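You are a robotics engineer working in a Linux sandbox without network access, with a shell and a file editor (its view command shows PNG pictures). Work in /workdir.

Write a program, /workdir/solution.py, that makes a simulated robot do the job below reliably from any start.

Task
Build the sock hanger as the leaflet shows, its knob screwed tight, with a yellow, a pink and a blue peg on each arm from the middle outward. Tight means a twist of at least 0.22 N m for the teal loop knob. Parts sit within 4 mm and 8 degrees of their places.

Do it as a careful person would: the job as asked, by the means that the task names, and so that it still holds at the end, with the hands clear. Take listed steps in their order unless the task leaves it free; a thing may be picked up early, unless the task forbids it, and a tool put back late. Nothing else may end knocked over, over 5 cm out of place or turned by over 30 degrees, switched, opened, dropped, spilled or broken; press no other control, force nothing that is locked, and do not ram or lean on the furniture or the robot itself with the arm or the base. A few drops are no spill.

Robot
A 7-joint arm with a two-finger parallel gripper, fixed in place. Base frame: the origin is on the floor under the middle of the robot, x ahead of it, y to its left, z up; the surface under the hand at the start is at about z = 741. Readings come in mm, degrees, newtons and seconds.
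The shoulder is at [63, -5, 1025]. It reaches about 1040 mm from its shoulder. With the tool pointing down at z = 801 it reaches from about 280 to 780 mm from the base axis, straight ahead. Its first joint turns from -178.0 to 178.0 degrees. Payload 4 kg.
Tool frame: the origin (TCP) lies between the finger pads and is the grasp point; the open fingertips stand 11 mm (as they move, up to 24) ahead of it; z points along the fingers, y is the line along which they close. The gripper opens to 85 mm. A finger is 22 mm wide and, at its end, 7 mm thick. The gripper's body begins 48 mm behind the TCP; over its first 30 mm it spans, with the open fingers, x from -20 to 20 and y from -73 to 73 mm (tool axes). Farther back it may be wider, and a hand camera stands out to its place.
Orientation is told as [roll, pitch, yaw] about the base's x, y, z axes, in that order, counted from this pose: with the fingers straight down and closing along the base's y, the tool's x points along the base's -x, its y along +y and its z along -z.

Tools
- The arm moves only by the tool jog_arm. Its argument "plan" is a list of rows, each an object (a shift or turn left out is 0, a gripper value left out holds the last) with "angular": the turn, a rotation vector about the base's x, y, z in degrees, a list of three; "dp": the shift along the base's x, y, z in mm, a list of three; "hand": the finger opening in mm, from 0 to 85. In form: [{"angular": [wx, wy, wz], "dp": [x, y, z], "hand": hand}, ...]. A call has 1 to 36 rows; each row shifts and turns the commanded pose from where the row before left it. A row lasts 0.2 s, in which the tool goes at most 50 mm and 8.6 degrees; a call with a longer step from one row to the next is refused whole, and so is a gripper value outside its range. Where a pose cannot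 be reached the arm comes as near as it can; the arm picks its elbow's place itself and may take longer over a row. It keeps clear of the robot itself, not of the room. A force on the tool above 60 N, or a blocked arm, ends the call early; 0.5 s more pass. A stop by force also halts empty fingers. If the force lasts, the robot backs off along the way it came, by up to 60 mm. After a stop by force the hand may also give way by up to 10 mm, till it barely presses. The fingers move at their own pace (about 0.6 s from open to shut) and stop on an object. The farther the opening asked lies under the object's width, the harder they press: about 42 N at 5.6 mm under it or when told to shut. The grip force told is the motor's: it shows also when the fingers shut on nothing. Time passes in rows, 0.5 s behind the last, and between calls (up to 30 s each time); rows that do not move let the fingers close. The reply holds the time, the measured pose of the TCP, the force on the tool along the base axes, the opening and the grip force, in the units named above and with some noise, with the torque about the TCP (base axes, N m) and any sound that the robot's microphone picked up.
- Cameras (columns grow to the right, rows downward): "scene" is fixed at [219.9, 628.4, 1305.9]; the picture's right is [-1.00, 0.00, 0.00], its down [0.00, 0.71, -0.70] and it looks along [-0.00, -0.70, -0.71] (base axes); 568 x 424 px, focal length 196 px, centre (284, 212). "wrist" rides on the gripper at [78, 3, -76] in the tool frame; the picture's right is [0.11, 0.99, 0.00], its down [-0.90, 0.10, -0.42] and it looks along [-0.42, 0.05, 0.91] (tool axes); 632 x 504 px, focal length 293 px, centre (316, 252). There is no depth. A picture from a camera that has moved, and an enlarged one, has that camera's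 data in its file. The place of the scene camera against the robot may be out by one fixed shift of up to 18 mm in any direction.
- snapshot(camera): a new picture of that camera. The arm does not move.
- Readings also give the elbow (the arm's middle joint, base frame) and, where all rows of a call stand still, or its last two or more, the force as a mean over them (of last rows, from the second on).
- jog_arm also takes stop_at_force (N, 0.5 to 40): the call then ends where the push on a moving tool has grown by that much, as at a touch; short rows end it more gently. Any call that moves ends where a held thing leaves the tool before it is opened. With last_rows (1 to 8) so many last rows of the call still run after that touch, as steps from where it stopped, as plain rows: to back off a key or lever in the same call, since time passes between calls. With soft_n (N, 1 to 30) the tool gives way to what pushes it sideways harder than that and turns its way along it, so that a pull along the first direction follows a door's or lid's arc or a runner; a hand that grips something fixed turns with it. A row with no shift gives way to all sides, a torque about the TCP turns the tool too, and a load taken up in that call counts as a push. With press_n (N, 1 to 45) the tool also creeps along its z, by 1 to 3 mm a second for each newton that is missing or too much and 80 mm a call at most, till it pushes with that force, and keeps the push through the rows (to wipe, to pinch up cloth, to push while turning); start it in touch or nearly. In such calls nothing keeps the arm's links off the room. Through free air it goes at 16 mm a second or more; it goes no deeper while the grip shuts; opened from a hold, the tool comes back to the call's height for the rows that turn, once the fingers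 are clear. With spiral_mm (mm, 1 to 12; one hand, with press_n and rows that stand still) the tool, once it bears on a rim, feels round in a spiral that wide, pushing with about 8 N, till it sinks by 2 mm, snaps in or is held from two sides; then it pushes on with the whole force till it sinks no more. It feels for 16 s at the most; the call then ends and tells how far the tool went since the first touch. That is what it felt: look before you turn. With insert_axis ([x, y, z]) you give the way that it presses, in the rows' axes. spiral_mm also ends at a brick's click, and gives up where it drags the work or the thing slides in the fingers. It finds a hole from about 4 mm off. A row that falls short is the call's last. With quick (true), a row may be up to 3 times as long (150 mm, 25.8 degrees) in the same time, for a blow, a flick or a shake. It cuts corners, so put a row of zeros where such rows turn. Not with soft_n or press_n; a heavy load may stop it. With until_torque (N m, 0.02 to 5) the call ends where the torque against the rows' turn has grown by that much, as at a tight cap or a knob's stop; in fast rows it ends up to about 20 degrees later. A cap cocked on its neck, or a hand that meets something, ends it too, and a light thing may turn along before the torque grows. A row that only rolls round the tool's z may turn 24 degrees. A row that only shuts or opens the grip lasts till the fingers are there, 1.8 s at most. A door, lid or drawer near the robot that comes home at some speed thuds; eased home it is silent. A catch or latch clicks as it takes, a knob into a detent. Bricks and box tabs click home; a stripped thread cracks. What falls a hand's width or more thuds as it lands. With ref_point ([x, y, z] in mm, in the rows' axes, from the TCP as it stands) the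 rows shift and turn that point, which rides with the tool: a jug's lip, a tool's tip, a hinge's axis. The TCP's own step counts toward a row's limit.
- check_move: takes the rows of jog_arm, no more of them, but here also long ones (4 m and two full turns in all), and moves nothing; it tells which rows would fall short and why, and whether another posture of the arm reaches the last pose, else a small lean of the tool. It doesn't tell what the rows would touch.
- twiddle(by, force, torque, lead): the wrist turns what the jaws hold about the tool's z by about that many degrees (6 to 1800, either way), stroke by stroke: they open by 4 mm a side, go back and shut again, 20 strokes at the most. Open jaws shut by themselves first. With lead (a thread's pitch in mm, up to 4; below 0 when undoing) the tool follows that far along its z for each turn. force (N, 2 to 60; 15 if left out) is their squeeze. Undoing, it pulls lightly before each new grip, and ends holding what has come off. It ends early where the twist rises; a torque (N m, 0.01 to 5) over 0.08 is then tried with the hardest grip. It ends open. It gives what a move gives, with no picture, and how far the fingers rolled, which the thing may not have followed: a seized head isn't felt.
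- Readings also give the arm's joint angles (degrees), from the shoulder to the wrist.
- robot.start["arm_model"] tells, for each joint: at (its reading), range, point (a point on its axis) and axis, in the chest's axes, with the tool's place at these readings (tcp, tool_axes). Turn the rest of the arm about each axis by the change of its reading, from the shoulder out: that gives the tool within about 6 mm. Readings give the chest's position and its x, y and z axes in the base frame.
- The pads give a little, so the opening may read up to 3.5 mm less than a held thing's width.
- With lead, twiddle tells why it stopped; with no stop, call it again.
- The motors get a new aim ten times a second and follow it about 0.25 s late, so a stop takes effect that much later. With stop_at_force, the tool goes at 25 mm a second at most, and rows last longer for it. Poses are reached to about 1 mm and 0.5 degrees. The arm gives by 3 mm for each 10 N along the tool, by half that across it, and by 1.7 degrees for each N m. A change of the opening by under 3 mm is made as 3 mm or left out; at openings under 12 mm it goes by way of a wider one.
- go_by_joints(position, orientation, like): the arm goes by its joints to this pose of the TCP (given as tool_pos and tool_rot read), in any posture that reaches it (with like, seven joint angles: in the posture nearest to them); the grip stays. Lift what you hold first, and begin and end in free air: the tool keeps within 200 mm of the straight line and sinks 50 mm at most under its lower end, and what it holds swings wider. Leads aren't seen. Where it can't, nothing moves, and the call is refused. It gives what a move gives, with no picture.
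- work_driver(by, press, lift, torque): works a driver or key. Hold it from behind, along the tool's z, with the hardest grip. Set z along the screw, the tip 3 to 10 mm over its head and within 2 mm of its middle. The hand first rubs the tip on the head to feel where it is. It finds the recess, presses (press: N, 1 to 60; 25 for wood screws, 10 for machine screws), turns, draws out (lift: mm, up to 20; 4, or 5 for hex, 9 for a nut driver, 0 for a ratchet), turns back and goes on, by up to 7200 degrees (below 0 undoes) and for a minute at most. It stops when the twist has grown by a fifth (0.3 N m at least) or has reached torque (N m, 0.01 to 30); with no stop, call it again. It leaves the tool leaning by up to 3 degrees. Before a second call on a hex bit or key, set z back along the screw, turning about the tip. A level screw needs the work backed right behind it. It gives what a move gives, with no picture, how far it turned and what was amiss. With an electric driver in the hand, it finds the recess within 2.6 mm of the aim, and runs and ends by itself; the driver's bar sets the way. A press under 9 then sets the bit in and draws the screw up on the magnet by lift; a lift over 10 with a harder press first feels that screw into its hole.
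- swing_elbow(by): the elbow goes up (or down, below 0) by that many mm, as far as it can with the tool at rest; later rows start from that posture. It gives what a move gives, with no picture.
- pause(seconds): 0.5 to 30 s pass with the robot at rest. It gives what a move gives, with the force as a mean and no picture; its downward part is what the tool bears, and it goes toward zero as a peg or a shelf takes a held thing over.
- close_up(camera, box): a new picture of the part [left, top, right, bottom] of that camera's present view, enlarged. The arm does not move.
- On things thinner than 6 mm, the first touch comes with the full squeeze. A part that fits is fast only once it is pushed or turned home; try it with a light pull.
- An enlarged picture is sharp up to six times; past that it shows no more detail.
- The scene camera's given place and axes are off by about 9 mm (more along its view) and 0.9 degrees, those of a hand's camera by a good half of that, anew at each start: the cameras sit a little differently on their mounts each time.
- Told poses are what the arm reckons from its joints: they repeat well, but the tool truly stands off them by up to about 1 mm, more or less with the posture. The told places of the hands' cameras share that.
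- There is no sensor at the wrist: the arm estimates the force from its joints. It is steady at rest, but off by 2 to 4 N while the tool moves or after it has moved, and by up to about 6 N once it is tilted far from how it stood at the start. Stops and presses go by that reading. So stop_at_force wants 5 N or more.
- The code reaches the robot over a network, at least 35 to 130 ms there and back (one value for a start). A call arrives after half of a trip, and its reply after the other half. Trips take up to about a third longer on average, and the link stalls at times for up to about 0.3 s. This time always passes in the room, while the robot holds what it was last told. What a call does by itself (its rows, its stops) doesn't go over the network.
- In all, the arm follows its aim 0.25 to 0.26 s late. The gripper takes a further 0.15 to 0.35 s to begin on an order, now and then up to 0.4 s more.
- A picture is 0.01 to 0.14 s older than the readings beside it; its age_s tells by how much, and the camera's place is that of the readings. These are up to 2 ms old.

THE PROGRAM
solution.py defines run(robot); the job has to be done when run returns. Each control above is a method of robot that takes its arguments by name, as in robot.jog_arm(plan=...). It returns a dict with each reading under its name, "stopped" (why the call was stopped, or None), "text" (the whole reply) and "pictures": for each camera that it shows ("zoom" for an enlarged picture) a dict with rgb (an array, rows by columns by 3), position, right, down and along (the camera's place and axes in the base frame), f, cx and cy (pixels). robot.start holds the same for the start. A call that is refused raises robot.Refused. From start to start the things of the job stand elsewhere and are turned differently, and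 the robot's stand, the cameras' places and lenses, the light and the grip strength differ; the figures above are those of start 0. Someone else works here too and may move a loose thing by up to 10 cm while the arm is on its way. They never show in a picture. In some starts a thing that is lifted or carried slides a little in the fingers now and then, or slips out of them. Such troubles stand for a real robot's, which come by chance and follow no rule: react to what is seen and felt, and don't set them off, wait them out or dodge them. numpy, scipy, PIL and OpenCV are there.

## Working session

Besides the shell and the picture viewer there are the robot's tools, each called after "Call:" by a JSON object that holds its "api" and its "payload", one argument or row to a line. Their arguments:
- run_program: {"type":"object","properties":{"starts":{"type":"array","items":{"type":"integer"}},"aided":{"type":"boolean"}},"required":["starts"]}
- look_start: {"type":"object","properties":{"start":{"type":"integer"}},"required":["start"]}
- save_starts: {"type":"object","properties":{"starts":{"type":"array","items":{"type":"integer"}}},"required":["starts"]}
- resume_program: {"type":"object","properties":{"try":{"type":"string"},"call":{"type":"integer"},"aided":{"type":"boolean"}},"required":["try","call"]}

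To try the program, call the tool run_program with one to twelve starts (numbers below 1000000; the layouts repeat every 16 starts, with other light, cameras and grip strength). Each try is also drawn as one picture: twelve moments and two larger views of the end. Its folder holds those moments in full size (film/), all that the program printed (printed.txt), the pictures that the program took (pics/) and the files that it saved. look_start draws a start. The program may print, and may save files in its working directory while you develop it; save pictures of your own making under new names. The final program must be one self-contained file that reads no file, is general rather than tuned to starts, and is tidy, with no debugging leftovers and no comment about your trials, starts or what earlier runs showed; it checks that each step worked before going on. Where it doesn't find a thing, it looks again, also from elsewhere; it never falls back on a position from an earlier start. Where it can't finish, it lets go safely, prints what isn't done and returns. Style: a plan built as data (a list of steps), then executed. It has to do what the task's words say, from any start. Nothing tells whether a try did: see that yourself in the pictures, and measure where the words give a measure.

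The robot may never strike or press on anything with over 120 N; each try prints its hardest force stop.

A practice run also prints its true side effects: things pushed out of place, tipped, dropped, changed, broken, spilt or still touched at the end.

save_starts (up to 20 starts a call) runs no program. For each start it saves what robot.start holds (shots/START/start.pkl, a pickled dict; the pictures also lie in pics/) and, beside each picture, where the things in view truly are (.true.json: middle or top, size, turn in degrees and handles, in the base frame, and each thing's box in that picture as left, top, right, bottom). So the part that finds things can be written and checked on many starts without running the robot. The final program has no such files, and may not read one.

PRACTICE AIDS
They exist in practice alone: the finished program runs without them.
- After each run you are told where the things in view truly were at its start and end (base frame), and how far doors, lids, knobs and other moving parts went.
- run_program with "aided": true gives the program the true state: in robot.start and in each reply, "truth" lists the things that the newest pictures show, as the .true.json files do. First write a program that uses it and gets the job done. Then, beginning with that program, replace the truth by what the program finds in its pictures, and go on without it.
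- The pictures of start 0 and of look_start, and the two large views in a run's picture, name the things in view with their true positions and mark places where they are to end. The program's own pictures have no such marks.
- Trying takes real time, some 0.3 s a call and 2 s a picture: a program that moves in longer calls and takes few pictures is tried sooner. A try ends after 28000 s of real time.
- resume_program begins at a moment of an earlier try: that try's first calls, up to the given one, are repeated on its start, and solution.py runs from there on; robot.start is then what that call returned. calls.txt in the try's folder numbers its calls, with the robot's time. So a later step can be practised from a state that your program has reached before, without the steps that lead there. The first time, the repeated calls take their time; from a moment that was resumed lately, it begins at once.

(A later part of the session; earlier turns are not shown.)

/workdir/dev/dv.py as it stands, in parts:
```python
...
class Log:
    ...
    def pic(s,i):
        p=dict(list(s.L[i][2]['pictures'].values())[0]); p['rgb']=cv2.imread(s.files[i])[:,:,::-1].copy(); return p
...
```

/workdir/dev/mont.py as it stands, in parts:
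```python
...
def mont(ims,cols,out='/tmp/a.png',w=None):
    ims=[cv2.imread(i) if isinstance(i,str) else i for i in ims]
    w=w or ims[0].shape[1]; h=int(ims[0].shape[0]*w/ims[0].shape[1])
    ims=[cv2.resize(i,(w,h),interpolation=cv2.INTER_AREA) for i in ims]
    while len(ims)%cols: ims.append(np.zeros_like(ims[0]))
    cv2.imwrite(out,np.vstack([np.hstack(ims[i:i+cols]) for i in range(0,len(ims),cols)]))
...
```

```bash
cd /workdir && cat src/20_vision.py src/25_search.py
```

```text
# ---------------------------------------------------------------- pictures and model fitting

# Hue in degrees, its tolerance, and the saturations between which a colour starts to count.
COLOURS = {"teal": (170, 24, 0.15, 0.40), "blue": (219, 20, 0.12, 0.40),
           "pink": (348, 20, 0.15, 0.32), "yellow": (45, 14, 0.55, 0.78)}


def likeness(rgb, colour):
    """How well each pixel of an image agrees with a part's colour, from 0 to 1."""
    hue, saturation, value = cv2.split(cv2.cvtColor(np.asarray(rgb, np.float32), cv2.COLOR_RGB2HSV))
    if colour == "white":
        return np.clip((0.36 - saturation) / 0.16, 0, 1) * np.clip((value - 70) / 70, 0, 1)
    centre, width, dull, vivid = COLOURS[colour]
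    return (np.clip(2.5 - 2 * np.abs(wrap(hue - centre)) / width, 0, 1)
            * np.clip((saturation - dull) / (vivid - dull), 0, 1) * np.clip((value - 10) / 15, 0, 1))


class View:
    """A picture with its pinhole camera; fix corrects the camera's told pose."""

    def __init__(self, picture, fix=np.eye(4), balance=(1, 1, 1)):
        left, _, right = np.linalg.svd(np.stack([picture[key] for key in ("right", "down", "along")], 1))
        self.told = pose(left @ right, picture["position"])
        self.frame = self.told @ fix
        self.rgb = np.asarray(picture["rgb"], np.float32) * np.float32(balance)
        self.size = np.array(self.rgb.shape[1::-1])
        self.focus = picture["f"]
        self.centre = np.array([picture["cx"], picture["cy"]]) - 0.5
        self.tool = None
        self.blockers = []
        self.blurs = {}

    @property
    def eye(self):
        return self.frame[:3, 3]

    def project(self, points, frame=None):
        local = carry(inverse(self.frame if frame is None else frame), points)
        return self.focus * local[..., :2] / np.maximum(local[..., 2:], 1) + self.centre

    def inside(self, pixels, border=3):
        return np.all((pixels > border) & (pixels < self.size - 1 - border), axis=-1)

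    def rays(self, pixels):
        flat = (np.asarray(pixels, float) - self.centre) / self.focus
        return np.concatenate([flat, np.ones_like(flat[..., :1])], -1) @ self.frame[:3, :3].T

    def on_level(self, pixels, z):
        rays = self.rays(pixels)
        return self.eye + rays * (z - self.eye[2]) / np.minimum(rays[..., 2:], -1e-3)

    def sample(self, pixels, blur=1):
        if blur not in self.blurs:
            self.blurs[blur] = cv2.GaussianBlur(self.rgb, (0, 0), blur)
        return cv2.remap(self.blurs[blur], np.asarray(pixels, np.float32), None, cv2.INTER_LINEAR,
                         borderMode=cv2.BORDER_REPLICATE)

    def shows(self, points, others=(), margin=1.0):
        """Which points lie in the picture with nothing known in front of them."""
        seen = self.inside(self.project(points))
        for thing in itertools.chain(self.blockers, others):
            seen &= ~thing.hides(self.eye, points, margin)
        return seen


def along_loop(corners, spacing):
    """Evenly spaced points of a closed polygon, and its direction at each."""
    sides = np.roll(corners, -1, 0) - corners
    lengths = np.linalg.norm(sides, axis=1) + 1e-9
    ends = np.cumsum(lengths)
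    count = max(8, int(ends[-1] / spacing))
    walked = (np.arange(count) + 0.5) * ends[-1] / count
    side = np.searchsorted(ends, walked)
    return corners[side] + sides[side] * (1 - (ends[side] - walked) / lengths[side])[:, None], unit(sides[side])


def contour(shape, eye, spacing):
    """The shape's edges as seen from an eye in its own frame.

    Gives points, for each the direction across its sight line that leads off the coloured
    face, and whether it belongs to the outline.
    """
    ahead = swing(UP, shape.middle - eye + 1e-6)[:3, :3]
    points, tangents, owners = [], [], []
    for number, solid in enumerate(shape.solids):
        local = (solid.points - eye) @ ahead
        order = cv2.convexHull(np.float32(1000 * local[:, :2] / np.maximum(local[:, 2:], 1)), returnPoints=False)
        loop, direction = along_loop(solid.points[order[:, 0]], spacing)
        points.append(loop)
        tangents.append(direction)
        owners.append(np.full(len(loop), number))
    for rim in shape.rims:
        if unit(eye - rim.corners.mean(0))[2] * rim.facing > 0.15:
            loop, direction = along_loop(rim.corners, spacing * (0.6 if rim.hole else 1))
            keep = rim.hole | (np.sum(np.cross(direction, UP) * unit(eye - loop), 1) > 0.15)
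            points.append(loop[keep])
            tangents.append(direction[keep] * rim.facing * (1 if rim.hole else -1))
            owners.append(np.full(keep.sum(), -1))
    points, tangents, owners = np.vstack(points), np.vstack(tangents), np.concatenate(owners)
    outline, keep = owners >= 0, np.ones(len(points), bool)
    for number, solid in enumerate(shape.solids):
        foreign = outline & (owners != number)
        keep[foreign] &= ~solid.crossed(eye, points[foreign], 0.05, beyond=9)
        keep[~outline] &= ~solid.crossed(eye, points[~outline], -0.1)
    for solid in shape.extras:
        keep &= ~solid.crossed(eye, points, 0)
    return points[keep], unit(np.cross(tangents, points - eye))[keep], outline[keep]


@dataclass
class Edges:
    """Model points, and for each the plane through the eye in which the picture shows it."""
    points: np.ndarray
    planes: np.ndarray
    weights: np.ndarray

    def misses(self, in_camera):
        return np.sum(carry(in_camera, self.points) * self.planes, 1)


def find_edges(thing, view, reach, others=()):
    """Searches the picture, up to reach mm across the thing's contour, for its edges."""
    eye = carry(inverse(thing.frame), view.eye)
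    per_mm = view.focus / np.linalg.norm(eye - thing.shape.middle)
    points, across, outline = contour(thing.shape, eye, max(0.7, 4 / per_mm, reach / 3))
    keep = view.shows(carry(thing.frame, points), others)
    if keep.sum() < 8:
        return Edges(np.zeros((0, 3)), np.zeros((0, 3)), np.zeros(0))
    points, across, outline = points[keep], across[keep], outline[keep]
    pixels = view.project(carry(thing.frame, points))
    planes = across @ thing.frame[:3, :3].T @ view.frame[:3, :3]
    normals = unit(planes[:, :2])
    tangents = normals[:, ::-1] * (-1, 1)

    span = max(2.5, reach * per_mm)
    step = max(0.75, span / 24)
    offsets = step * np.arange(-int(span / step) - 4, int(span / step) + 5)
    line = pixels[:, None] + offsets[:, None] * normals[:, None]
    profile = np.mean([view.sample(line + side * 1.5 * tangents[:, None], 0.8 if step < 1.6 else 1.6)
                       for side in (-1, 0, 1)], axis=0)
    like = likeness(profile, thing.shape.colour)
    slope = np.linalg.norm(profile[:, 2:] - profile[:, :-2], axis=2)[:, 2:-2]
    within, without = like[:, :-8], like[:, 8:]
    if thing.shape.colour == "white":
        light = profile.mean(2)
        darker = np.clip((light[:, :-8] - light[:, 8:]) / 10, 0.1, 1)
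        within = np.maximum(within, 0.4) * np.where(outline[:, None], 1, darker)
    contrast = slope[:, 1:-1] / (slope[:, 1:-1] + 3 + 0.06 * profile[:, 4:-4].max(2))
    peak = (slope[:, 1:-1] >= slope[:, :-2]) & (slope[:, 1:-1] > slope[:, 2:])
    strength = peak * contrast * (0.1 + 0.9 * within) * np.where(outline[:, None], 1 - 0.6 * without, 1)
    best = np.argmax(strength * np.exp(-0.5 * (offsets[4:-4] / span) ** 2), 1)
    each = np.arange(len(points))
    before, top, after = (slope[each, best + k] for k in range(3))
    found = offsets[4:-4][best] + step * np.clip((before - after) / (2 * (before - 2 * top + after) - 1e-6), -1, 1)

    flat = (pixels + found[:, None] * normals - view.centre) / view.focus
    planes = unit(np.c_[normals, -np.sum(normals * flat, 1)])
    return Edges(points, planes, np.clip((strength[each, best] - 0.08) / 0.17, 0, 1))


def nudge(motion):
    return shift(*motion[:3]) @ turn(*motion[3:6])


def fit(guess, views, slack=(8, 8, 8, 10, 10, 10), reach=5.0, others=(), axes=np.eye(4)):
    """Refines a thing's pose on one or more views.

    Slack is the expected error of the guess along and about the given axes. The result's
    quality is the share of its visible contour that lies on edges of the pictures.
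    """
    pivot = pose(axes[:3, :3], guess.middle)
    start = inverse(pivot) @ guess.frame
    stiffness = 1 / np.r_[slack, np.full(3 * len(views) - 3, 0.3)] ** 2
    state = np.zeros(len(stiffness))
    pixel = max(np.linalg.norm(view.eye - guess.middle) / view.focus for view in views)
    finest = max(0.5, 2.5 * pixel)

    def frame_in(number):
        sway = state[3 + 3 * number:6 + 3 * number] if number else np.zeros(3)
        return shift(*sway) @ pivot @ nudge(state) @ start

    for span in np.r_[reach, np.geomspace(max(reach, finest), finest, 5)]:
        edges = [find_edges(guess.at(frame_in(k)), view, span, others) for k, view in enumerate(views)]
        for tolerance in span * np.array([0.6, 0.4, 0.25, 0.18]):
            normal, pull = np.diag(stiffness), stiffness * state
            for k, (view, seen) in enumerate(zip(views, edges)):
                frame = frame_in(k)
                misses = seen.misses(inverse(view.frame) @ frame)
                planes = seen.planes @ view.frame[:3, :3].T
                slopes = np.zeros((len(misses), len(state)))
                slopes[:, :3] = planes @ pivot[:3, :3]
                levers = carry(inverse(pivot) @ frame, seen.points) - state[:3]
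                slopes[:, 3:6] = np.radians(np.cross(levers, slopes[:, :3]))
                if k:
                    slopes[:, 3 + 3 * k:6 + 3 * k] = planes
                weights = seen.weights / (1 + (misses / tolerance) ** 2) ** 2 / (2 * tolerance) ** 2
                normal += slopes.T @ (slopes * weights[:, None])
                pull += slopes.T @ (misses * weights)
            state -= np.linalg.solve(normal, pull)
    hits = np.concatenate([seen.weights * (np.abs(seen.misses(inverse(view.frame) @ frame_in(k))) < 0.5 * finest)
                           for k, (view, seen) in enumerate(zip(views, edges))])
    return guess.at(frame_in(0), hits.sum() / max(len(hits), 30))
class Chart:
    """A square of a picture redrawn as if seen from above, true at the level of its middle."""

    def __init__(self, view, middle, half, grain, others=()):
        self.view, self.middle, self.grain = view, np.asarray(middle, float), grain
        ticks = np.arange(-half, half + grain, grain)
        self.points = self.middle + np.stack(np.broadcast_arrays(ticks[None], ticks[:, None], 0.0), -1)
        self.rgb = view.sample(view.project(self.points), 0.8)
        self.seen = view.shows(self.points.reshape(-1, 3), others).reshape(self.rgb.shape[:2])

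    def stencil(self, shape, frame):
        """Weights that reward the shape's silhouette and punish its holes and surround."""
        ray = self.middle - self.view.eye

        def flatten(points):
            points = carry(frame, points)
            return (points - ray * (points[:, 2:] - self.middle[2]) / ray[2])[:, :2] / self.grain

        band = int(np.ceil(5 / self.grain))
        half = int(np.abs(flatten(shape.points)).max()) + band + 2
        body, holes = np.zeros((2, 2 * half + 1, 2 * half + 1), np.uint8)
        layers = [(body, solid.points) for solid in shape.solids]
        layers += [(holes, rim.corners) for rim in shape.rims if rim.hole and rim.facing * unit(ray) @ frame[:3, 2] < -0.6]
        for layer, points in layers:
            cv2.fillConvexPoly(layer, cv2.convexHull(np.int32(16 * (flatten(points) + half))), 1, shift=4)
        surround = cv2.dilate(body, np.ones((3, 3), np.uint8), iterations=band) & ~body
        body &= ~holes
        share = min(0.5, 3 * holes.sum() / body.sum())
        return np.float32(body / body.sum() - share * holes / max(holes.sum(), 1) - (1 - share) * surround / surround.sum())

    def spot(self, shape, rests, like, count):
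        """The frames, each a shifted one of rests, at which the shape best covers the map like."""
        like = np.float32(np.where(self.seen, like, 0.25))
        scores = np.array([cv2.filter2D(like, -1, self.stencil(shape, rest), borderType=cv2.BORDER_CONSTANT)
                           for rest in rests])
        best = scores.max(0)
        peaks = np.argwhere(best >= cv2.dilate(best, np.ones((9, 9), np.uint8)))
        peaks = sorted(map(tuple, peaks), key=lambda cell: -best[cell])[:count]
        return [(best[cell], shift(*self.points[cell][:2]) @ rests[scores[:, cell[0], cell[1]].argmax()]) for cell in peaks]


def calibrate(sightings):
    """Solves for the camera's true seat, the kit's scale and the hub's pose.

    Each sighting is a view, the hub's frame in it and its edges, taken with a model of scale 1.
    """
    def model(x):
        return nudge(x[:6]), shift(*x[6:9]) @ turn(z=x[9]), x[10]

    def misses(x):
        fix, hub, scale = model(x)
        sways = x[11:].reshape(-1, 3)
        terms = [x[:3] / 6, x[3:6] / 0.7, sways.ravel() / 0.3]
        for (view, _, edges), sway in zip(sightings, sways):
            sized = inverse(view.told @ fix) @ shift(*sway) @ hub @ np.diag([scale, scale, scale, 1])
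            terms.append(edges.weights * edges.misses(sized) * view.focus / np.linalg.norm(sized[:3, 3]))
        return np.concatenate(terms)

    first = sightings[0][1]
    x = np.r_[np.zeros(6), first[:3, 3], bearing(first[:3, 0]), 1, np.zeros(3 * len(sightings))]
    x = least_squares(misses, x).x
    return *model(x), np.abs(x[11:]).max()
```

```bash
cd /workdir && cat src/40_arm.py dev/build.py dev/rec.py dev/dv.py dev/x_survey.py
```

```text
# ---------------------------------------------------------------- the arm

DOWN = turn(y=180)


def tool_frame(reading):
    return pose(Rotation.from_euler("xyz", reading["tool_rot"], degrees=True).as_matrix(), reading["tool_pos"]) @ DOWN


def lean_and_spin(frame):
    """Splits a tool orientation into a spin about the vertical and a lean away from it."""
    lean = swing(-UP, frame[:3, 2])
    return turn_between(np.eye(4), lean), bearing((inverse(lean) @ frame @ DOWN)[:3, 0])


class Reach:
    """An elbow-up model of the arm, for judging poses before the robot is asked."""

    def __init__(self, start):
        model = start["arm_model"]
        base, shoulder, _, elbow, _, wrist, _ = np.array(model["point"])
        self.shoulder = np.array([base[0], base[1], shoulder[2]]) + start["chest position"]
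        self.upper = np.linalg.norm(elbow - shoulder)
        self.fore = np.linalg.norm(wrist - elbow)
        self.hand = np.linalg.norm(model["tcp"] - wrist)

    def wrist(self, frame):
        return frame[:3, 3] - self.hand * frame[:3, 2] - self.shoulder

    def outward(self, point):
        return unit((point - self.shoulder) * (1, 1, 0))

    def joints(self, frame):
        """The elbow's bend and the three wrist angles."""
        wrist = self.wrist(frame)
        bend = np.arccos(np.clip((wrist @ wrist - self.upper ** 2 - self.fore ** 2) / (2 * self.upper * self.fore), -1, 1))
        pitch = (np.arctan2(np.hypot(*wrist[:2]), wrist[2])
                 + np.arctan2(self.upper * np.sin(bend), self.fore + self.upper * np.cos(bend)))
        rest = turn(y=-np.degrees(pitch)) @ turn(z=-bearing(wrist)) @ frame
        return np.degrees([bend, -np.arctan2(rest[1, 2], rest[0, 2]), np.arccos(np.clip(rest[2, 2], -1, 1)),
                           np.arctan2(rest[2, 1], rest[2, 0])])

    def strain(self, frame):
        """Zero for a comfortable pose, growing toward the joints' ends, infinite beyond them."""
        bend, twist, flex, roll = self.joints(frame)
        shares = np.array([(36 - bend) / 20, (bend - 122) / 18, (abs(twist) - 70) / 50,
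                           (35 - flex) / 20, (flex - 102) / 11, (abs(roll) - 140) / 32])
        return np.inf if shares.max() > 1 else np.sum(np.maximum(shares, 0) ** 2)

    def drawn_in(self, frame):
        """The frame, moved level toward the shoulder as far as the arm's length demands."""
        wrist = self.wrist(frame)
        excess = np.hypot(*wrist[:2]) - np.sqrt((0.99 * (self.upper + self.fore)) ** 2 - wrist[2] ** 2)
        return shift(*(-max(excess, 0) * unit(wrist * (1, 1, 0)))) @ frame

    def winding(self, frame, twist, roll):
        """The tool's spin, counted with the full turn that these wrist angles stand for."""
        rough = bearing(self.wrist(frame)) + 0.7 * twist + roll - 180
        return rough + wrap(lean_and_spin(frame)[1] - rough)

    def line(self, start, goal, spin=None, step=40.0):
        """Frames, one a row, from start to goal; spin is the turn about the vertical on the way."""
        (lean, first), (last_lean, last) = lean_and_spin(start), lean_and_spin(goal)
        spin = wrap(last - first) if spin is None else spin
        rows = int(max(gap(start, goal)[0] / step, (abs(spin) + np.linalg.norm(last_lean - lean)) / 8)) + 1
        return [shift(*(start[:3, 3] + share * (goal - start)[:3, 3])) @ turn(*(lean + share * (last_lean - lean)))
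                @ turn(z=first + share * spin) @ DOWN for share in np.arange(1, rows + 1) / rows]


class Arm:
    """The robot's controls in terms of frames, and its wrist camera."""

    def __init__(self, robot):
        self.robot = robot
        self.reading = robot.start
        self.reach = Reach(robot.start)
        self.lens = View(robot.snapshot(camera="wrist")["pictures"]["wrist"])
        self.mount = inverse(self.frame) @ self.lens.told
        self.fix = np.eye(4)
        self.balance = np.ones(3)

    @property
    def frame(self):
        return tool_frame(self.reading)

    @property
    def opening(self):
        return self.reading["opening"]

    @property
    def force(self):
        return np.array(self.reading["ft_force"])

    def do(self, control, **arguments):
        try:
            self.reading = getattr(self.robot, control)(**arguments)
        except self.robot.Refused as refusal:
            raise Trouble(f"{control} was refused: {refusal}") from None
        return self.reading

    def rows(self, frames):
        rows, here = [], self.frame
        for frame in frames:
            distance, degrees = gap(here, frame)
            parts = int(max(distance / 49, degrees / 8.5)) + 1
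            rows += parts * [{"dp": ((frame - here)[:3, 3] / parts).tolist(),
                              "angular": (turn_between(here, frame) / parts).tolist()}]
            here = frame
        return rows

    def follow(self, frames, **options):
        """Goes through the frames and settles; gives the reason if the robot stopped short."""
        rows = self.rows(frames) + [{}, {}]
        for first in range(0, len(rows), 36):
            if self.do("jog_arm", plan=rows[first:first + 36], **options)["stopped"]:
                break
        return self.reading["stopped"]

    def slide(self, goal, step=40.0, **options):
        return self.follow(self.reach.line(self.frame, goal, step=step), **options)

    def spin_to(self, goal):
        """The turn about the vertical that leads to the goal within the wrist's range."""
        joints = self.reading["joint angles"]
        _, twist, _, roll = self.reach.joints(goal)
        return self.reach.winding(goal, twist, roll) - self.reach.winding(self.frame, joints[4], joints[6])

    def grip(self, opening):
        self.do("jog_arm", plan=[{"hand": float(np.clip(opening, 0, 85))}, {}, {}])

    def vantage(self, frame, opening=None):
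        """The camera of the whole picture with the tool at that frame."""
        view = copy.copy(self.lens)
        view.frame = frame @ self.mount @ self.fix
        view.blockers = [Thing("fingers", finger_shape(round(self.opening if opening is None else opening)), frame)]
        return view

    def look(self, points=None, margin=8.0):
        """A picture, enlarged to the given points with a margin in mm round them."""
        whole = self.vantage(self.frame)
        middle, size = whole.size / 2, whole.size
        if points is not None:
            pixels = np.clip(whole.project(points), 0, whole.size)
            border = margin * whole.focus / max(carry(inverse(whole.frame), points)[:, 2].min(), 80)
            size = whole.size * np.clip(((np.ptp(pixels, axis=0) + 2 * border) / whole.size).max(), 1 / 6, 1)
            middle = np.clip((pixels.min(0) + pixels.max(0)) / 2, size / 2, whole.size - size / 2)
        corners = np.r_[middle - size / 2, middle + size / 2].round().astype(int).tolist()
        view = View(self.robot.close_up(camera="wrist", box=corners)["pictures"]["zoom"], self.fix, self.balance)
        view.tool = view.told @ inverse(self.mount)
        view.blockers = [whole.blockers[0].at(view.tool)]
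        return view
import glob,sys
src='\n\n'.join(open(f).read() for f in sorted(glob.glob('/workdir/src/*.py')))
open('/workdir/dev/sol.py','w').write(src)
if len(sys.argv)>1:
    extra='' if sys.argv[1]=='final' else '\n\n'+open('/workdir/dev/rec.py').read()+''.join('\n\n'+open(f).read() for f in sys.argv[2:])+'\nrun=recorded(run)\n'
    open('/workdir/solution.py','w').write(src+extra)
def recorded(run):
    import pickle,traceback,time,builtins
    class Rec:
        def __init__(s,robot): s._r=robot; s.start=robot.start; s.Refused=robot.Refused; s.log=[('start',{},s._strip(robot.start))]; s.truth=robot.start.get('truth')
        def _strip(s,r):
            r=dict(r); r['pictures']={k:{kk:vv for kk,vv in v.items() if kk!='rgb'} for k,v in r.get('pictures',{}).items()}; return r
        def __getattr__(s,name):
            def call(**kw):
                try: r=getattr(s._r,name)(**kw)
                except s.Refused as e:
                    s.log.append((name,kw,{'refused':str(e),'pictures':{}})); raise
                s.log.append((name,kw,s._strip(r)))
                if r.get('truth'): s.truth=r['truth']
                if len(s.log)%50==0: pickle.dump(s.log,open('log.pkl','wb'))
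                return r
            return call
    def wrapped(robot):
        rec=Rec(robot); out=open('out.txt','w')
        def pr(*a,**k): builtins.print('[%d]'%(len(rec.log)-1),*a,file=out,flush=True)
        globals()['print']=pr; globals()['REC']=rec
        np.set_printoptions(linewidth=200,suppress=True,precision=2)
        try: run(rec)
        except Exception: pr('CRASH',traceback.format_exc()); builtins.print('CRASH')
        finally: pickle.dump(rec.log,open('log.pkl','wb'))
    return wrapped
import sys,pickle,glob,json,os
sys.path.insert(0,'/workdir/dev')
os.system('python3 /workdir/dev/build.py')
import sol
from sol import *
from mont import mont
np.set_printoptions(linewidth=200,suppress=True,precision=2)
def draw(view,things,others=(),col=(0,0,255)):
    im=np.clip(view.rgb[:,:,::-1],0,255).astype(np.uint8).copy()
    for t in things:
        eye=carry(inverse(t.frame),view.eye); per=view.focus/np.linalg.norm(eye-t.shape.middle)
        p,a,o=contour(t.shape,eye,max(.5,5/per)); P=carry(t.frame,p); k=view.shows(P,others)
        for u,kk in zip(view.project(P),k):
            if abs(u).max()<3000: cv2.circle(im,(int(u[0]*16),int(u[1]*16)),14,col if kk else (255,128,0),-1,cv2.LINE_AA,4)
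        u=view.project(t.middle)
        if abs(u).max()<3000: cv2.putText(im,'%.2f'%t.quality,(int(u[0]),int(u[1])),0,.5,(255,255,255),1)
    return im
def desc(T): return np.r_[T[:3,3],Rotation.from_matrix(T[:3,:3]).as_euler('xyz',degrees=True)].round(2)
def toolof(r): return pose(Rotation.from_euler('xyz',r['tool_rot'],degrees=True).as_matrix()@np.diag([-1.,1,-1]),r['tool_pos'])
from scipy.spatial import cKDTree
def fit_dims(names,cases,rounds=4,reach=1.0,verbose=True):
    """cases: (make(), frame, views)"""
    x0=np.array([getattr(sol,n) for n in names],float); x=x0.copy(); frames=[c[1] for c in cases]
    def setp(x):
        for n,v in zip(names,x): setattr(sol,n,float(v))
    for it in range(rounds):
        setp(x); H=np.eye(len(x))/4; g=(x-x0)/4; allr=[]
        for ci,(make,_,views) in enumerate(cases):
            t=fit(Thing('x',make(),frames[ci]),views,reach=1.5); frames[ci]=t.frame
            obs=[]
            for v in views:
                e=find_edges(t,v,reach if it<rounds-1 else reach/2); C=carry(inverse(v.frame)@t.frame,e.points); C=C-e.planes*(C*e.planes).sum(1)[:,None]; k=e.weights>.5; obs.append(C[k]/C[k,2:])
            def res(shape,m):
                out=[]
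                for k,(v,o) in enumerate(zip(views,obs)):
                    F=shift(*(m[3+3*k:6+3*k] if k else (0,0,0)))@t.frame@nudge(m); M=inverse(v.frame)@F
                    p,a,_=contour(shape,inverse(M)[:3,3],.25); C=carry(M,p); A=a@M[:3,:3].T
                    j=cKDTree(C[:,:2]/C[:,2:]).query(o[:,:2])[1]; out.append(((o*C[j,2:]-C[j])*A[j]).sum(1))
                return np.concatenate(out)
            n=3+3*len(views); sh=make(); r=res(sh,np.zeros(n)); allr.append(r)
            Jp=np.array([(res(sh,.02*np.eye(n)[i])-r)/.02 for i in range(n)]).T; Jx=[]
            for i in range(len(x)):
                setp(x+.02*np.eye(len(x))[i]); Jx.append((res(make(),np.zeros(n))-r)/.02)
            setp(x); Jx=np.array(Jx).T
            tol=[.5,.3,.15,.1,.1,.1,.1][it]
            w=(1/(1+(r/tol)**2)**2/.2**2)*(abs(Jx).max(1)<3)*(abs(Jp).max(1)<4)
            Hp=Jp.T@(Jp*w[:,None])+np.diag(np.r_[np.full(6,.01),np.full(n-6,1/.09)]); B=Jx.T@(Jp*w[:,None])
            H+=Jx.T@(Jx*w[:,None])-B@np.linalg.solve(Hp,B.T); g+=Jx.T@(r*w)-B@np.linalg.solve(Hp,Jp.T@(r*w))
        x=x-np.linalg.solve(H,g)
    setp(x); sd=np.sqrt(np.diag(np.linalg.inv(H)))
    print(', '.join('%s=%.2f(%.2f)'%a for a in zip(names,x,sd)),'| med',np.median(abs(np.concatenate(allr))).round(3))
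    return [fit(Thing('x',c[0](),f),c[2],reach=1) for c,f in zip(cases,frames)]
class Log:
    def __init__(s,d):
        if isinstance(d,int): d=glob.glob('/workdir/runs/%03d_*'%d)[0]
        s.d=d; s.L=pickle.load(open(d+'/log.pkl','rb')); s.files={}
        fs=sorted(glob.glob(d+'/pics/*.png'),key=lambda f:int(os.path.basename(f).split('_')[0]))
        fs=[f for f in fs if not os.path.basename(f).startswith('000_')]
        s.pics=[i for i,(n,kw,r) in enumerate(s.L) if i and r['pictures']]
        s.files=dict(zip(s.pics,fs))
    def pic(s,i):
        p=dict(list(s.L[i][2]['pictures'].values())[0]); p['rgb']=cv2.imread(s.files[i])[:,:,::-1].copy(); return p
    def reading(s,i):
        while 'tool_pos' not in s.L[i][2]: i-=1
        return s.L[i][2]
    def view(s,i,fix=np.eye(4),bal=(1,1,1)):
        v=View(s.pic(i),fix,bal); r=s.reading(i); v.tool=toolof(r); v.blockers=[Thing('fingers',finger_shape(round(r['opening'])),v.tool)]; return v
def run(robot):
    arm=Arm(robot); T=robot.start['truth']
    g=lambda n:[np.array(t['centre']) for t in T if n in t['name']]
    def go(F):
        path=[arm.reach.drawn_in(f) for f in arm.reach.line(arm.frame,F,arm.spin_to(F))]
        st=arm.follow(path); print('go',F[:3,3],np.round(gap(arm.frame,path[-1]),1),arm.reach.joints(path[-1]).round(),arm.reading['joint angles'],st)
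    def at(P,dist,spin,lean=0,side=0):
        az=bearing(arm.reach.outward(P)); F=turn(z=az)@turn(y=-lean,x=side)@turn(z=spin)@DOWN
        return shift(*(P-F[:3,:3]@(dist*np.array([-.17,0,.985])+arm.mount[:3,3])))@F
    for az in (-15,20,50):
        go(shift(60,0,0)@turn(z=az)@shift(520,0,1130)@turn(y=-10)@turn(z=-90)@DOWN); arm.look()
    robot.snapshot(camera='wrist')
    tray=np.mean(g('arm')+g('cover')+g('knob'),0)
    for sp,ln,sd in ((-90,20,-15),(-180,20,0)):
        go(at(tray,350,sp,ln,sd)); arm.look(tray+circle(190,0),0)
    hub=g('stand')[0]+[0,0,62]
    for sp,ln,sd in ((-180,25,0),(-270,10,0),(-180,5,0),(-90,10,0),(-50,35,0),(-90,10,-25)):
        go(at(hub,215,sp,ln,sd)); arm.look(hub+circle(45,0))
    rack=np.mean(g('peg'),0)+[0,0,25]
    for sp,ln,sd in ((-90,5,0),(-180,5,0)):
        go(at(rack,300,sp,ln,sd)); arm.look(rack+circle(165,0),0)
    sc=View(robot.start['pictures']['scene']); u=sc.project(hub+[330,20,-10]); h=sc.focus*300/np.linalg.norm(sc.eye-hub-[330,20,0])
    robot.close_up(camera='scene',box=[int(max(0,u[0]-1.34*h)),int(max(0,u[1]-h)),int(min(568,u[0]+1.34*h)),int(min(424,u[1]+h))])
```

View /tmp/b.png

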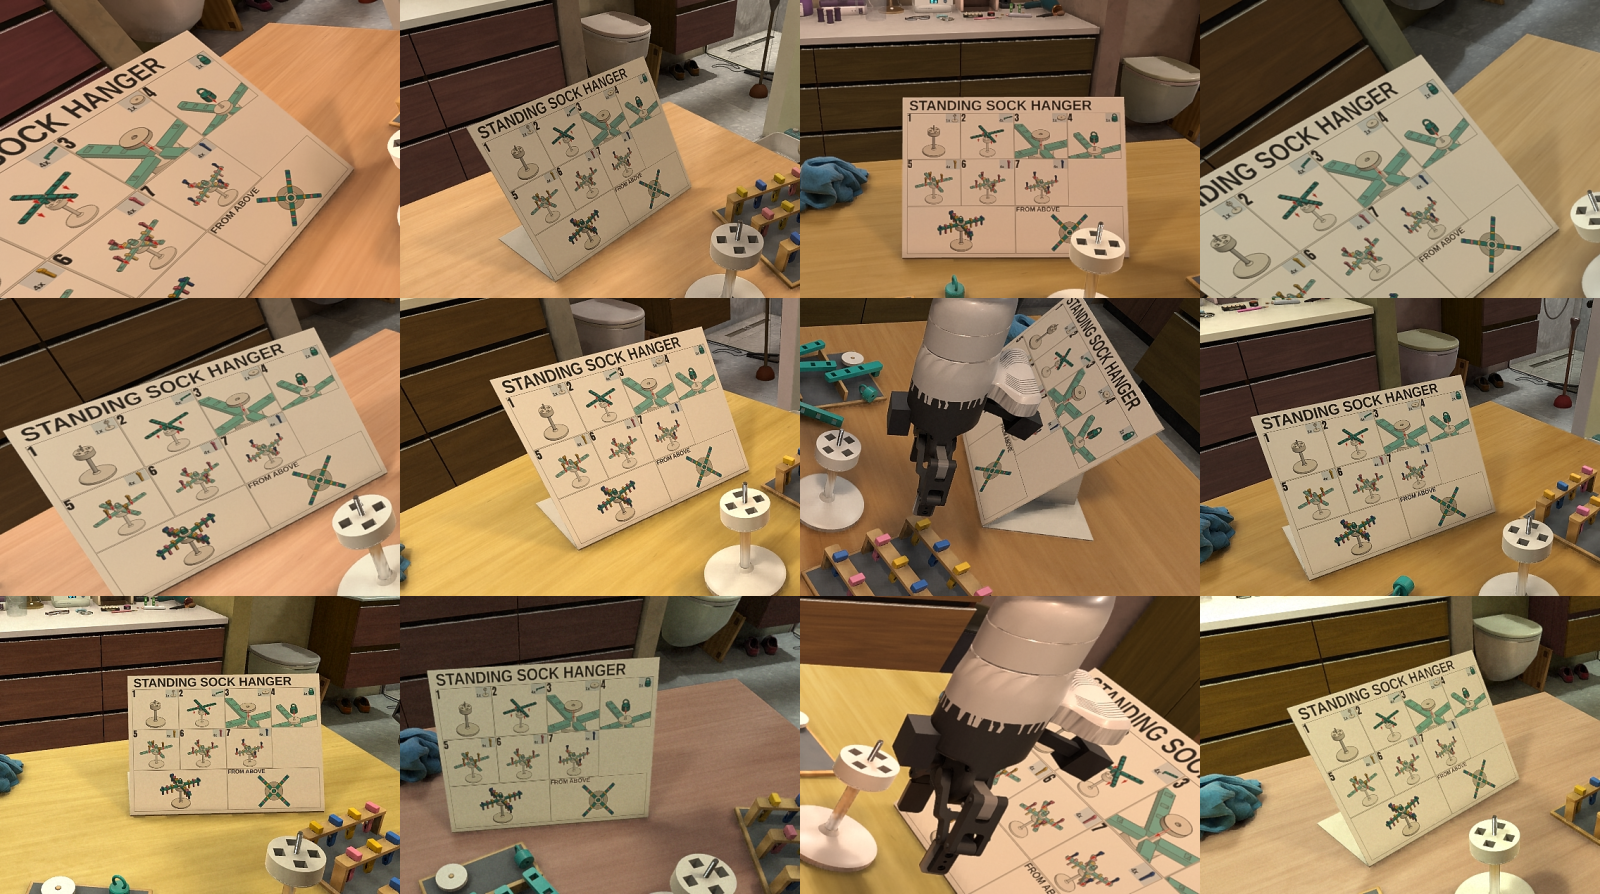

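```bash
cd /workdir && cat dev/t3.py dev/mont.py && python3 - <<'E'
import sys; sys.path.insert(0,'dev')
from dv import *
L=Log('runs/008_start6')
for t in L.L[0][2]['truth']: print(t)
ims=[L.pic(i)['rgb'][:,:,::-1] for i in [L.pics[k] for k in (1,2,3,5,6,13)]]
mont(ims)
E
```

```text
from dv import *
import time
ds=sorted(glob.glob('runs/00[89]_*'),key=lambda d:int(d.split('start')[1]))
out={}
def hsv(c): return cv2.cvtColor(np.float32(c).reshape(1,1,3),cv2.COLOR_RGB2HSV)[0,0]*[1,100,1]
for d in ds:
    L=Log(d); T=L.L[0][2]['truth']; st=T[0]; sh=stand_shape(1); t0=time.time()
    rests=[shift(z=900)@turn(z=a) for a in range(0,90,10)]; c=[]
    for i in L.pics[1:4]:
        v=L.view(i); ch=Chart(v,[*v.eye[:2],900],330,2.5)
        for s,F in ch.spot(sh,rests,ch.rgb.min(2)/255,2): c.append((s,fit(Thing('stand',sh,F),[v],(8,8,15,1,1,10))))
    best=max(c,key=lambda t:t[1].quality+t[0])[1]
    good=[np.linalg.norm(t.frame[:2,3]-st['centre'][:2])<25 for s,t in c]
    if 0: print(d,'good',[(round(float(s),2),round(float(t.quality),2)) for (s,t),g in zip(c,good) if g],'bad',np.max([(s,t.quality) for (s,t),g in zip(c,good) if not g],0))
    S=[]
    for i in L.pics[7:13]+L.pics[1:4]:
        v=L.view(i); ch=Chart(v,best.frame[:3,3],70,1); F=ch.spot(sh,[pose(best.frame[:3,:3],(0,0,best.frame[2,3]))],ch.rgb.min(2)/255,1)[0][1]
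        t=fit(best.at(F),[v],(10,10,15,1.5,1.5,8),3); e=find_edges(t,v,.6); e.weights*=abs(e.misses(inverse(v.frame)@t.frame))<1.2*np.linalg.norm(v.eye-t.middle)/v.focus; v.q=t.quality
        if v.q>.75: S.append((v,t.frame,e))
    fix,hub,scale,sw=calibrate(S)
    print(d[-7:],len(S),'fix',desc(fix),'hub err',hub[:2,3]-st['centre'][:2],round(hub[2,3]-HUB_HEIGHT*scale-st['foot_top_z'][0],2),'scale %.4f %.4f'%(scale,(st['size'][2]+st['size'][0]+T[1]['size'][0])/(195+144+154)),'sway %.2f'%sw)
    out[d]=(fix,hub,scale)
    vs=[L.view(i,fix) for i in L.pics[7:13]]
    w=np.median(np.vstack([v.sample(v.project(carry(hub,circle(35,0)))[None])[0] for v in vs]),0); bal=w.mean()/w
    vr=L.view(L.pics[14],fix,bal); vt=L.view(L.pics[6],fix,bal); vo=L.view(L.pics[2],fix,bal)
    col=lambda v,P:np.median(v.sample(v.project(np.array(P,float).reshape(-1,3))[None])[0],0)
    top=lambda n:[[*t['centre'][:2],t['foot_top_z'][1]] for t in T if n in t['name']]
    pg=np.array(top('peg')); m=(pg[2]+pg[6])/2*[1,1,0]+[0,0,st['foot_top_z'][0]+10]
    print('   white',w.round(),*[(n,hsv(c).astype(int).tolist()) for n,c in [(n[0],col(vr,top(n))) for n in ('yellow','pink','blue')]+[('rail',col(vr,(pg[2]+pg[7])/2-[0,0,14])),('mat',col(vr,m)),('teal',col(vt,np.array(top('arm'))-[40,0,0])),('table',col(vo,carry(hub,circle(95,-160))))]])
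pickle.dump(out,open('dev/cal.pkl','wb'))
import sys,cv2,numpy as np
def mont(ims,cols,out='/tmp/a.png',w=None):
    ims=[cv2.imread(i) if isinstance(i,str) else i for i in ims]
    w=w or ims[0].shape[1]; h=int(ims[0].shape[0]*w/ims[0].shape[1])
    ims=[cv2.resize(i,(w,h),interpolation=cv2.INTER_AREA) for i in ims]
    while len(ims)%cols: ims.append(np.zeros_like(ims[0]))
    cv2.imwrite(out,np.vstack([np.hstack(ims[i:i+cols]) for i in range(0,len(ims),cols)]))
if __name__=='__main__': mont(sys.argv[3:],int(sys.argv[1]),w=int(sys.argv[2]))
{'name': 'sock hanger stand', 'centre': [379.0, 140.0, 826.0], 'size': [143.0, 143.0, 192.0], 'yaw': 168.0, 'tilt': 0, 'foot_top_z': [730.0, 922.0]}
{'name': 'teal hanger arm', 'centre': [350.0, 606.0, 761.0], 'size': [152.0, 25.0, 34.0], 'yaw': 28.0, 'tilt': 0, 'foot_top_z': [744.0, 778.0]}
{'name': 'teal hanger arm', 'centre': [362.0, 540.0, 761.0], 'size': [152.0, 25.0, 34.0], 'yaw': 4.0, 'tilt': 0, 'foot_top_z': [744.0, 778.0]}
{'name': 'teal hanger arm', 'centre': [479.0, 523.0, 759.0], 'size': [152.0, 25.0, 34.0], 'yaw': -156.0, 'tilt': 2, 'foot_top_z': [739.0, 779.0]}
{'name': 'teal hanger arm', 'centre': [373.0, 409.0, 751.0], 'size': [152.0, 25.0, 34.0], 'yaw': -24.0, 'tilt': 96, 'foot_top_z': [730.0, 771.0]}
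{'name': 'white hub cover', 'centre': [490.0, 604.0, 752.0], 'size': [54.0, 54.0, 9.0], 'yaw': -2.0, 'tilt': 0, 'foot_top_z': [747.0, 756.0]}
{'name': 'teal loop knob', 'centre': [501.0, 465.0, 756.0], 'size': [32.0, 32.0, 44.0], 'yaw': -77.0, 'tilt': 87, 'foot_top_z': [739.0, 774.0]}
{'name': 'yellow hanging peg', 'centre': [561.0, -50.0, 779.0], 'size': [11.0, 24.0, 63.0], 'yaw': 115.0, 'tilt': 0, 'foot_top_z': [747.0, 810.0]}
{'name': 'yellow hanging peg', 'centre': [434.0, -161.0, 779.0], 'size': [11.0, 24.0, 63.0], 'yaw': 115.0, 'tilt': 0, 'foot_top_z': [747.0, 810.0]}
{'name': 'yellow hanging peg', 'centre': [468.0, -41.0, 779.0], 'size': [11.0, 24.0, 63.0], 'yaw': 115.0, 'tilt': 0, 'foot_top_z': [747.0, 810.0]}
{'name': 'yellow hanging peg', 'centre': [521.0, 36.0, 779.0], 'size': [11.0, 24.0, 63.0], 'yaw': 115.0, 'tilt': 0, 'foot_top_z': [747.0, 810.0]}
{'name': 'pink hanging peg', 'centre': [394.0, -75.0, 779.0], 'size': [11.0, 24.0, 63.0], 'yaw': 115.0, 'tilt': 0, 'foot_top_z': [747.0, 810.0]}
{'name': 'pink hanging peg', 'centre': [581.0, -93.0, 779.0], 'size': [11.0, 24.0, 63.0], 'yaw': 115.0, 'tilt': 0, 'foot_top_z': [747.0, 810.0]}
{'name': 'pink hanging peg', 'centre': [414.0, -118.0, 779.0], 'size': [11.0, 24.0, 63.0], 'yaw': 115.0, 'tilt': 0, 'foot_top_z': [747.0, 810.0]}
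{'name': 'pink hanging peg', 'centre': [448.0, 2.0, 779.0], 'size': [11.0, 24.0, 63.0], 'yaw': -65.0, 'tilt': 0, 'foot_top_z': [747.0, 810.0]}
{'name': 'blue hanging peg', 'centre': [508.0, -127.0, 779.0], 'size': [11.0, 24.0, 63.0], 'yaw': 110.0, 'tilt': 0, 'foot_top_z': [747.0, 810.0]}Traceback (most recent call last):
  File "<stdin>", line 6, in <module>
TypeError: mont() missing 1 required positional argument: 'cols'
```

```bash
cd /workdir && python3 - <<'E'
import sys; sys.path.insert(0,'dev')
from dv import *
L=Log('runs/008_start6')
ims=[L.pic(i)['rgb'][:,:,::-1] for i in [L.pics[k] for k in (1,2,3,5,6,13)]]
mont(ims,3)
ds=sorted(glob.glob('runs/00[89]_*'),key=lambda d:int(d.split('start')[1]))
mont([Log(d).files[Log(d).pics[6]] for d in ds],4,'/tmp/b.png',480)
E
```

```text
(no output)
```

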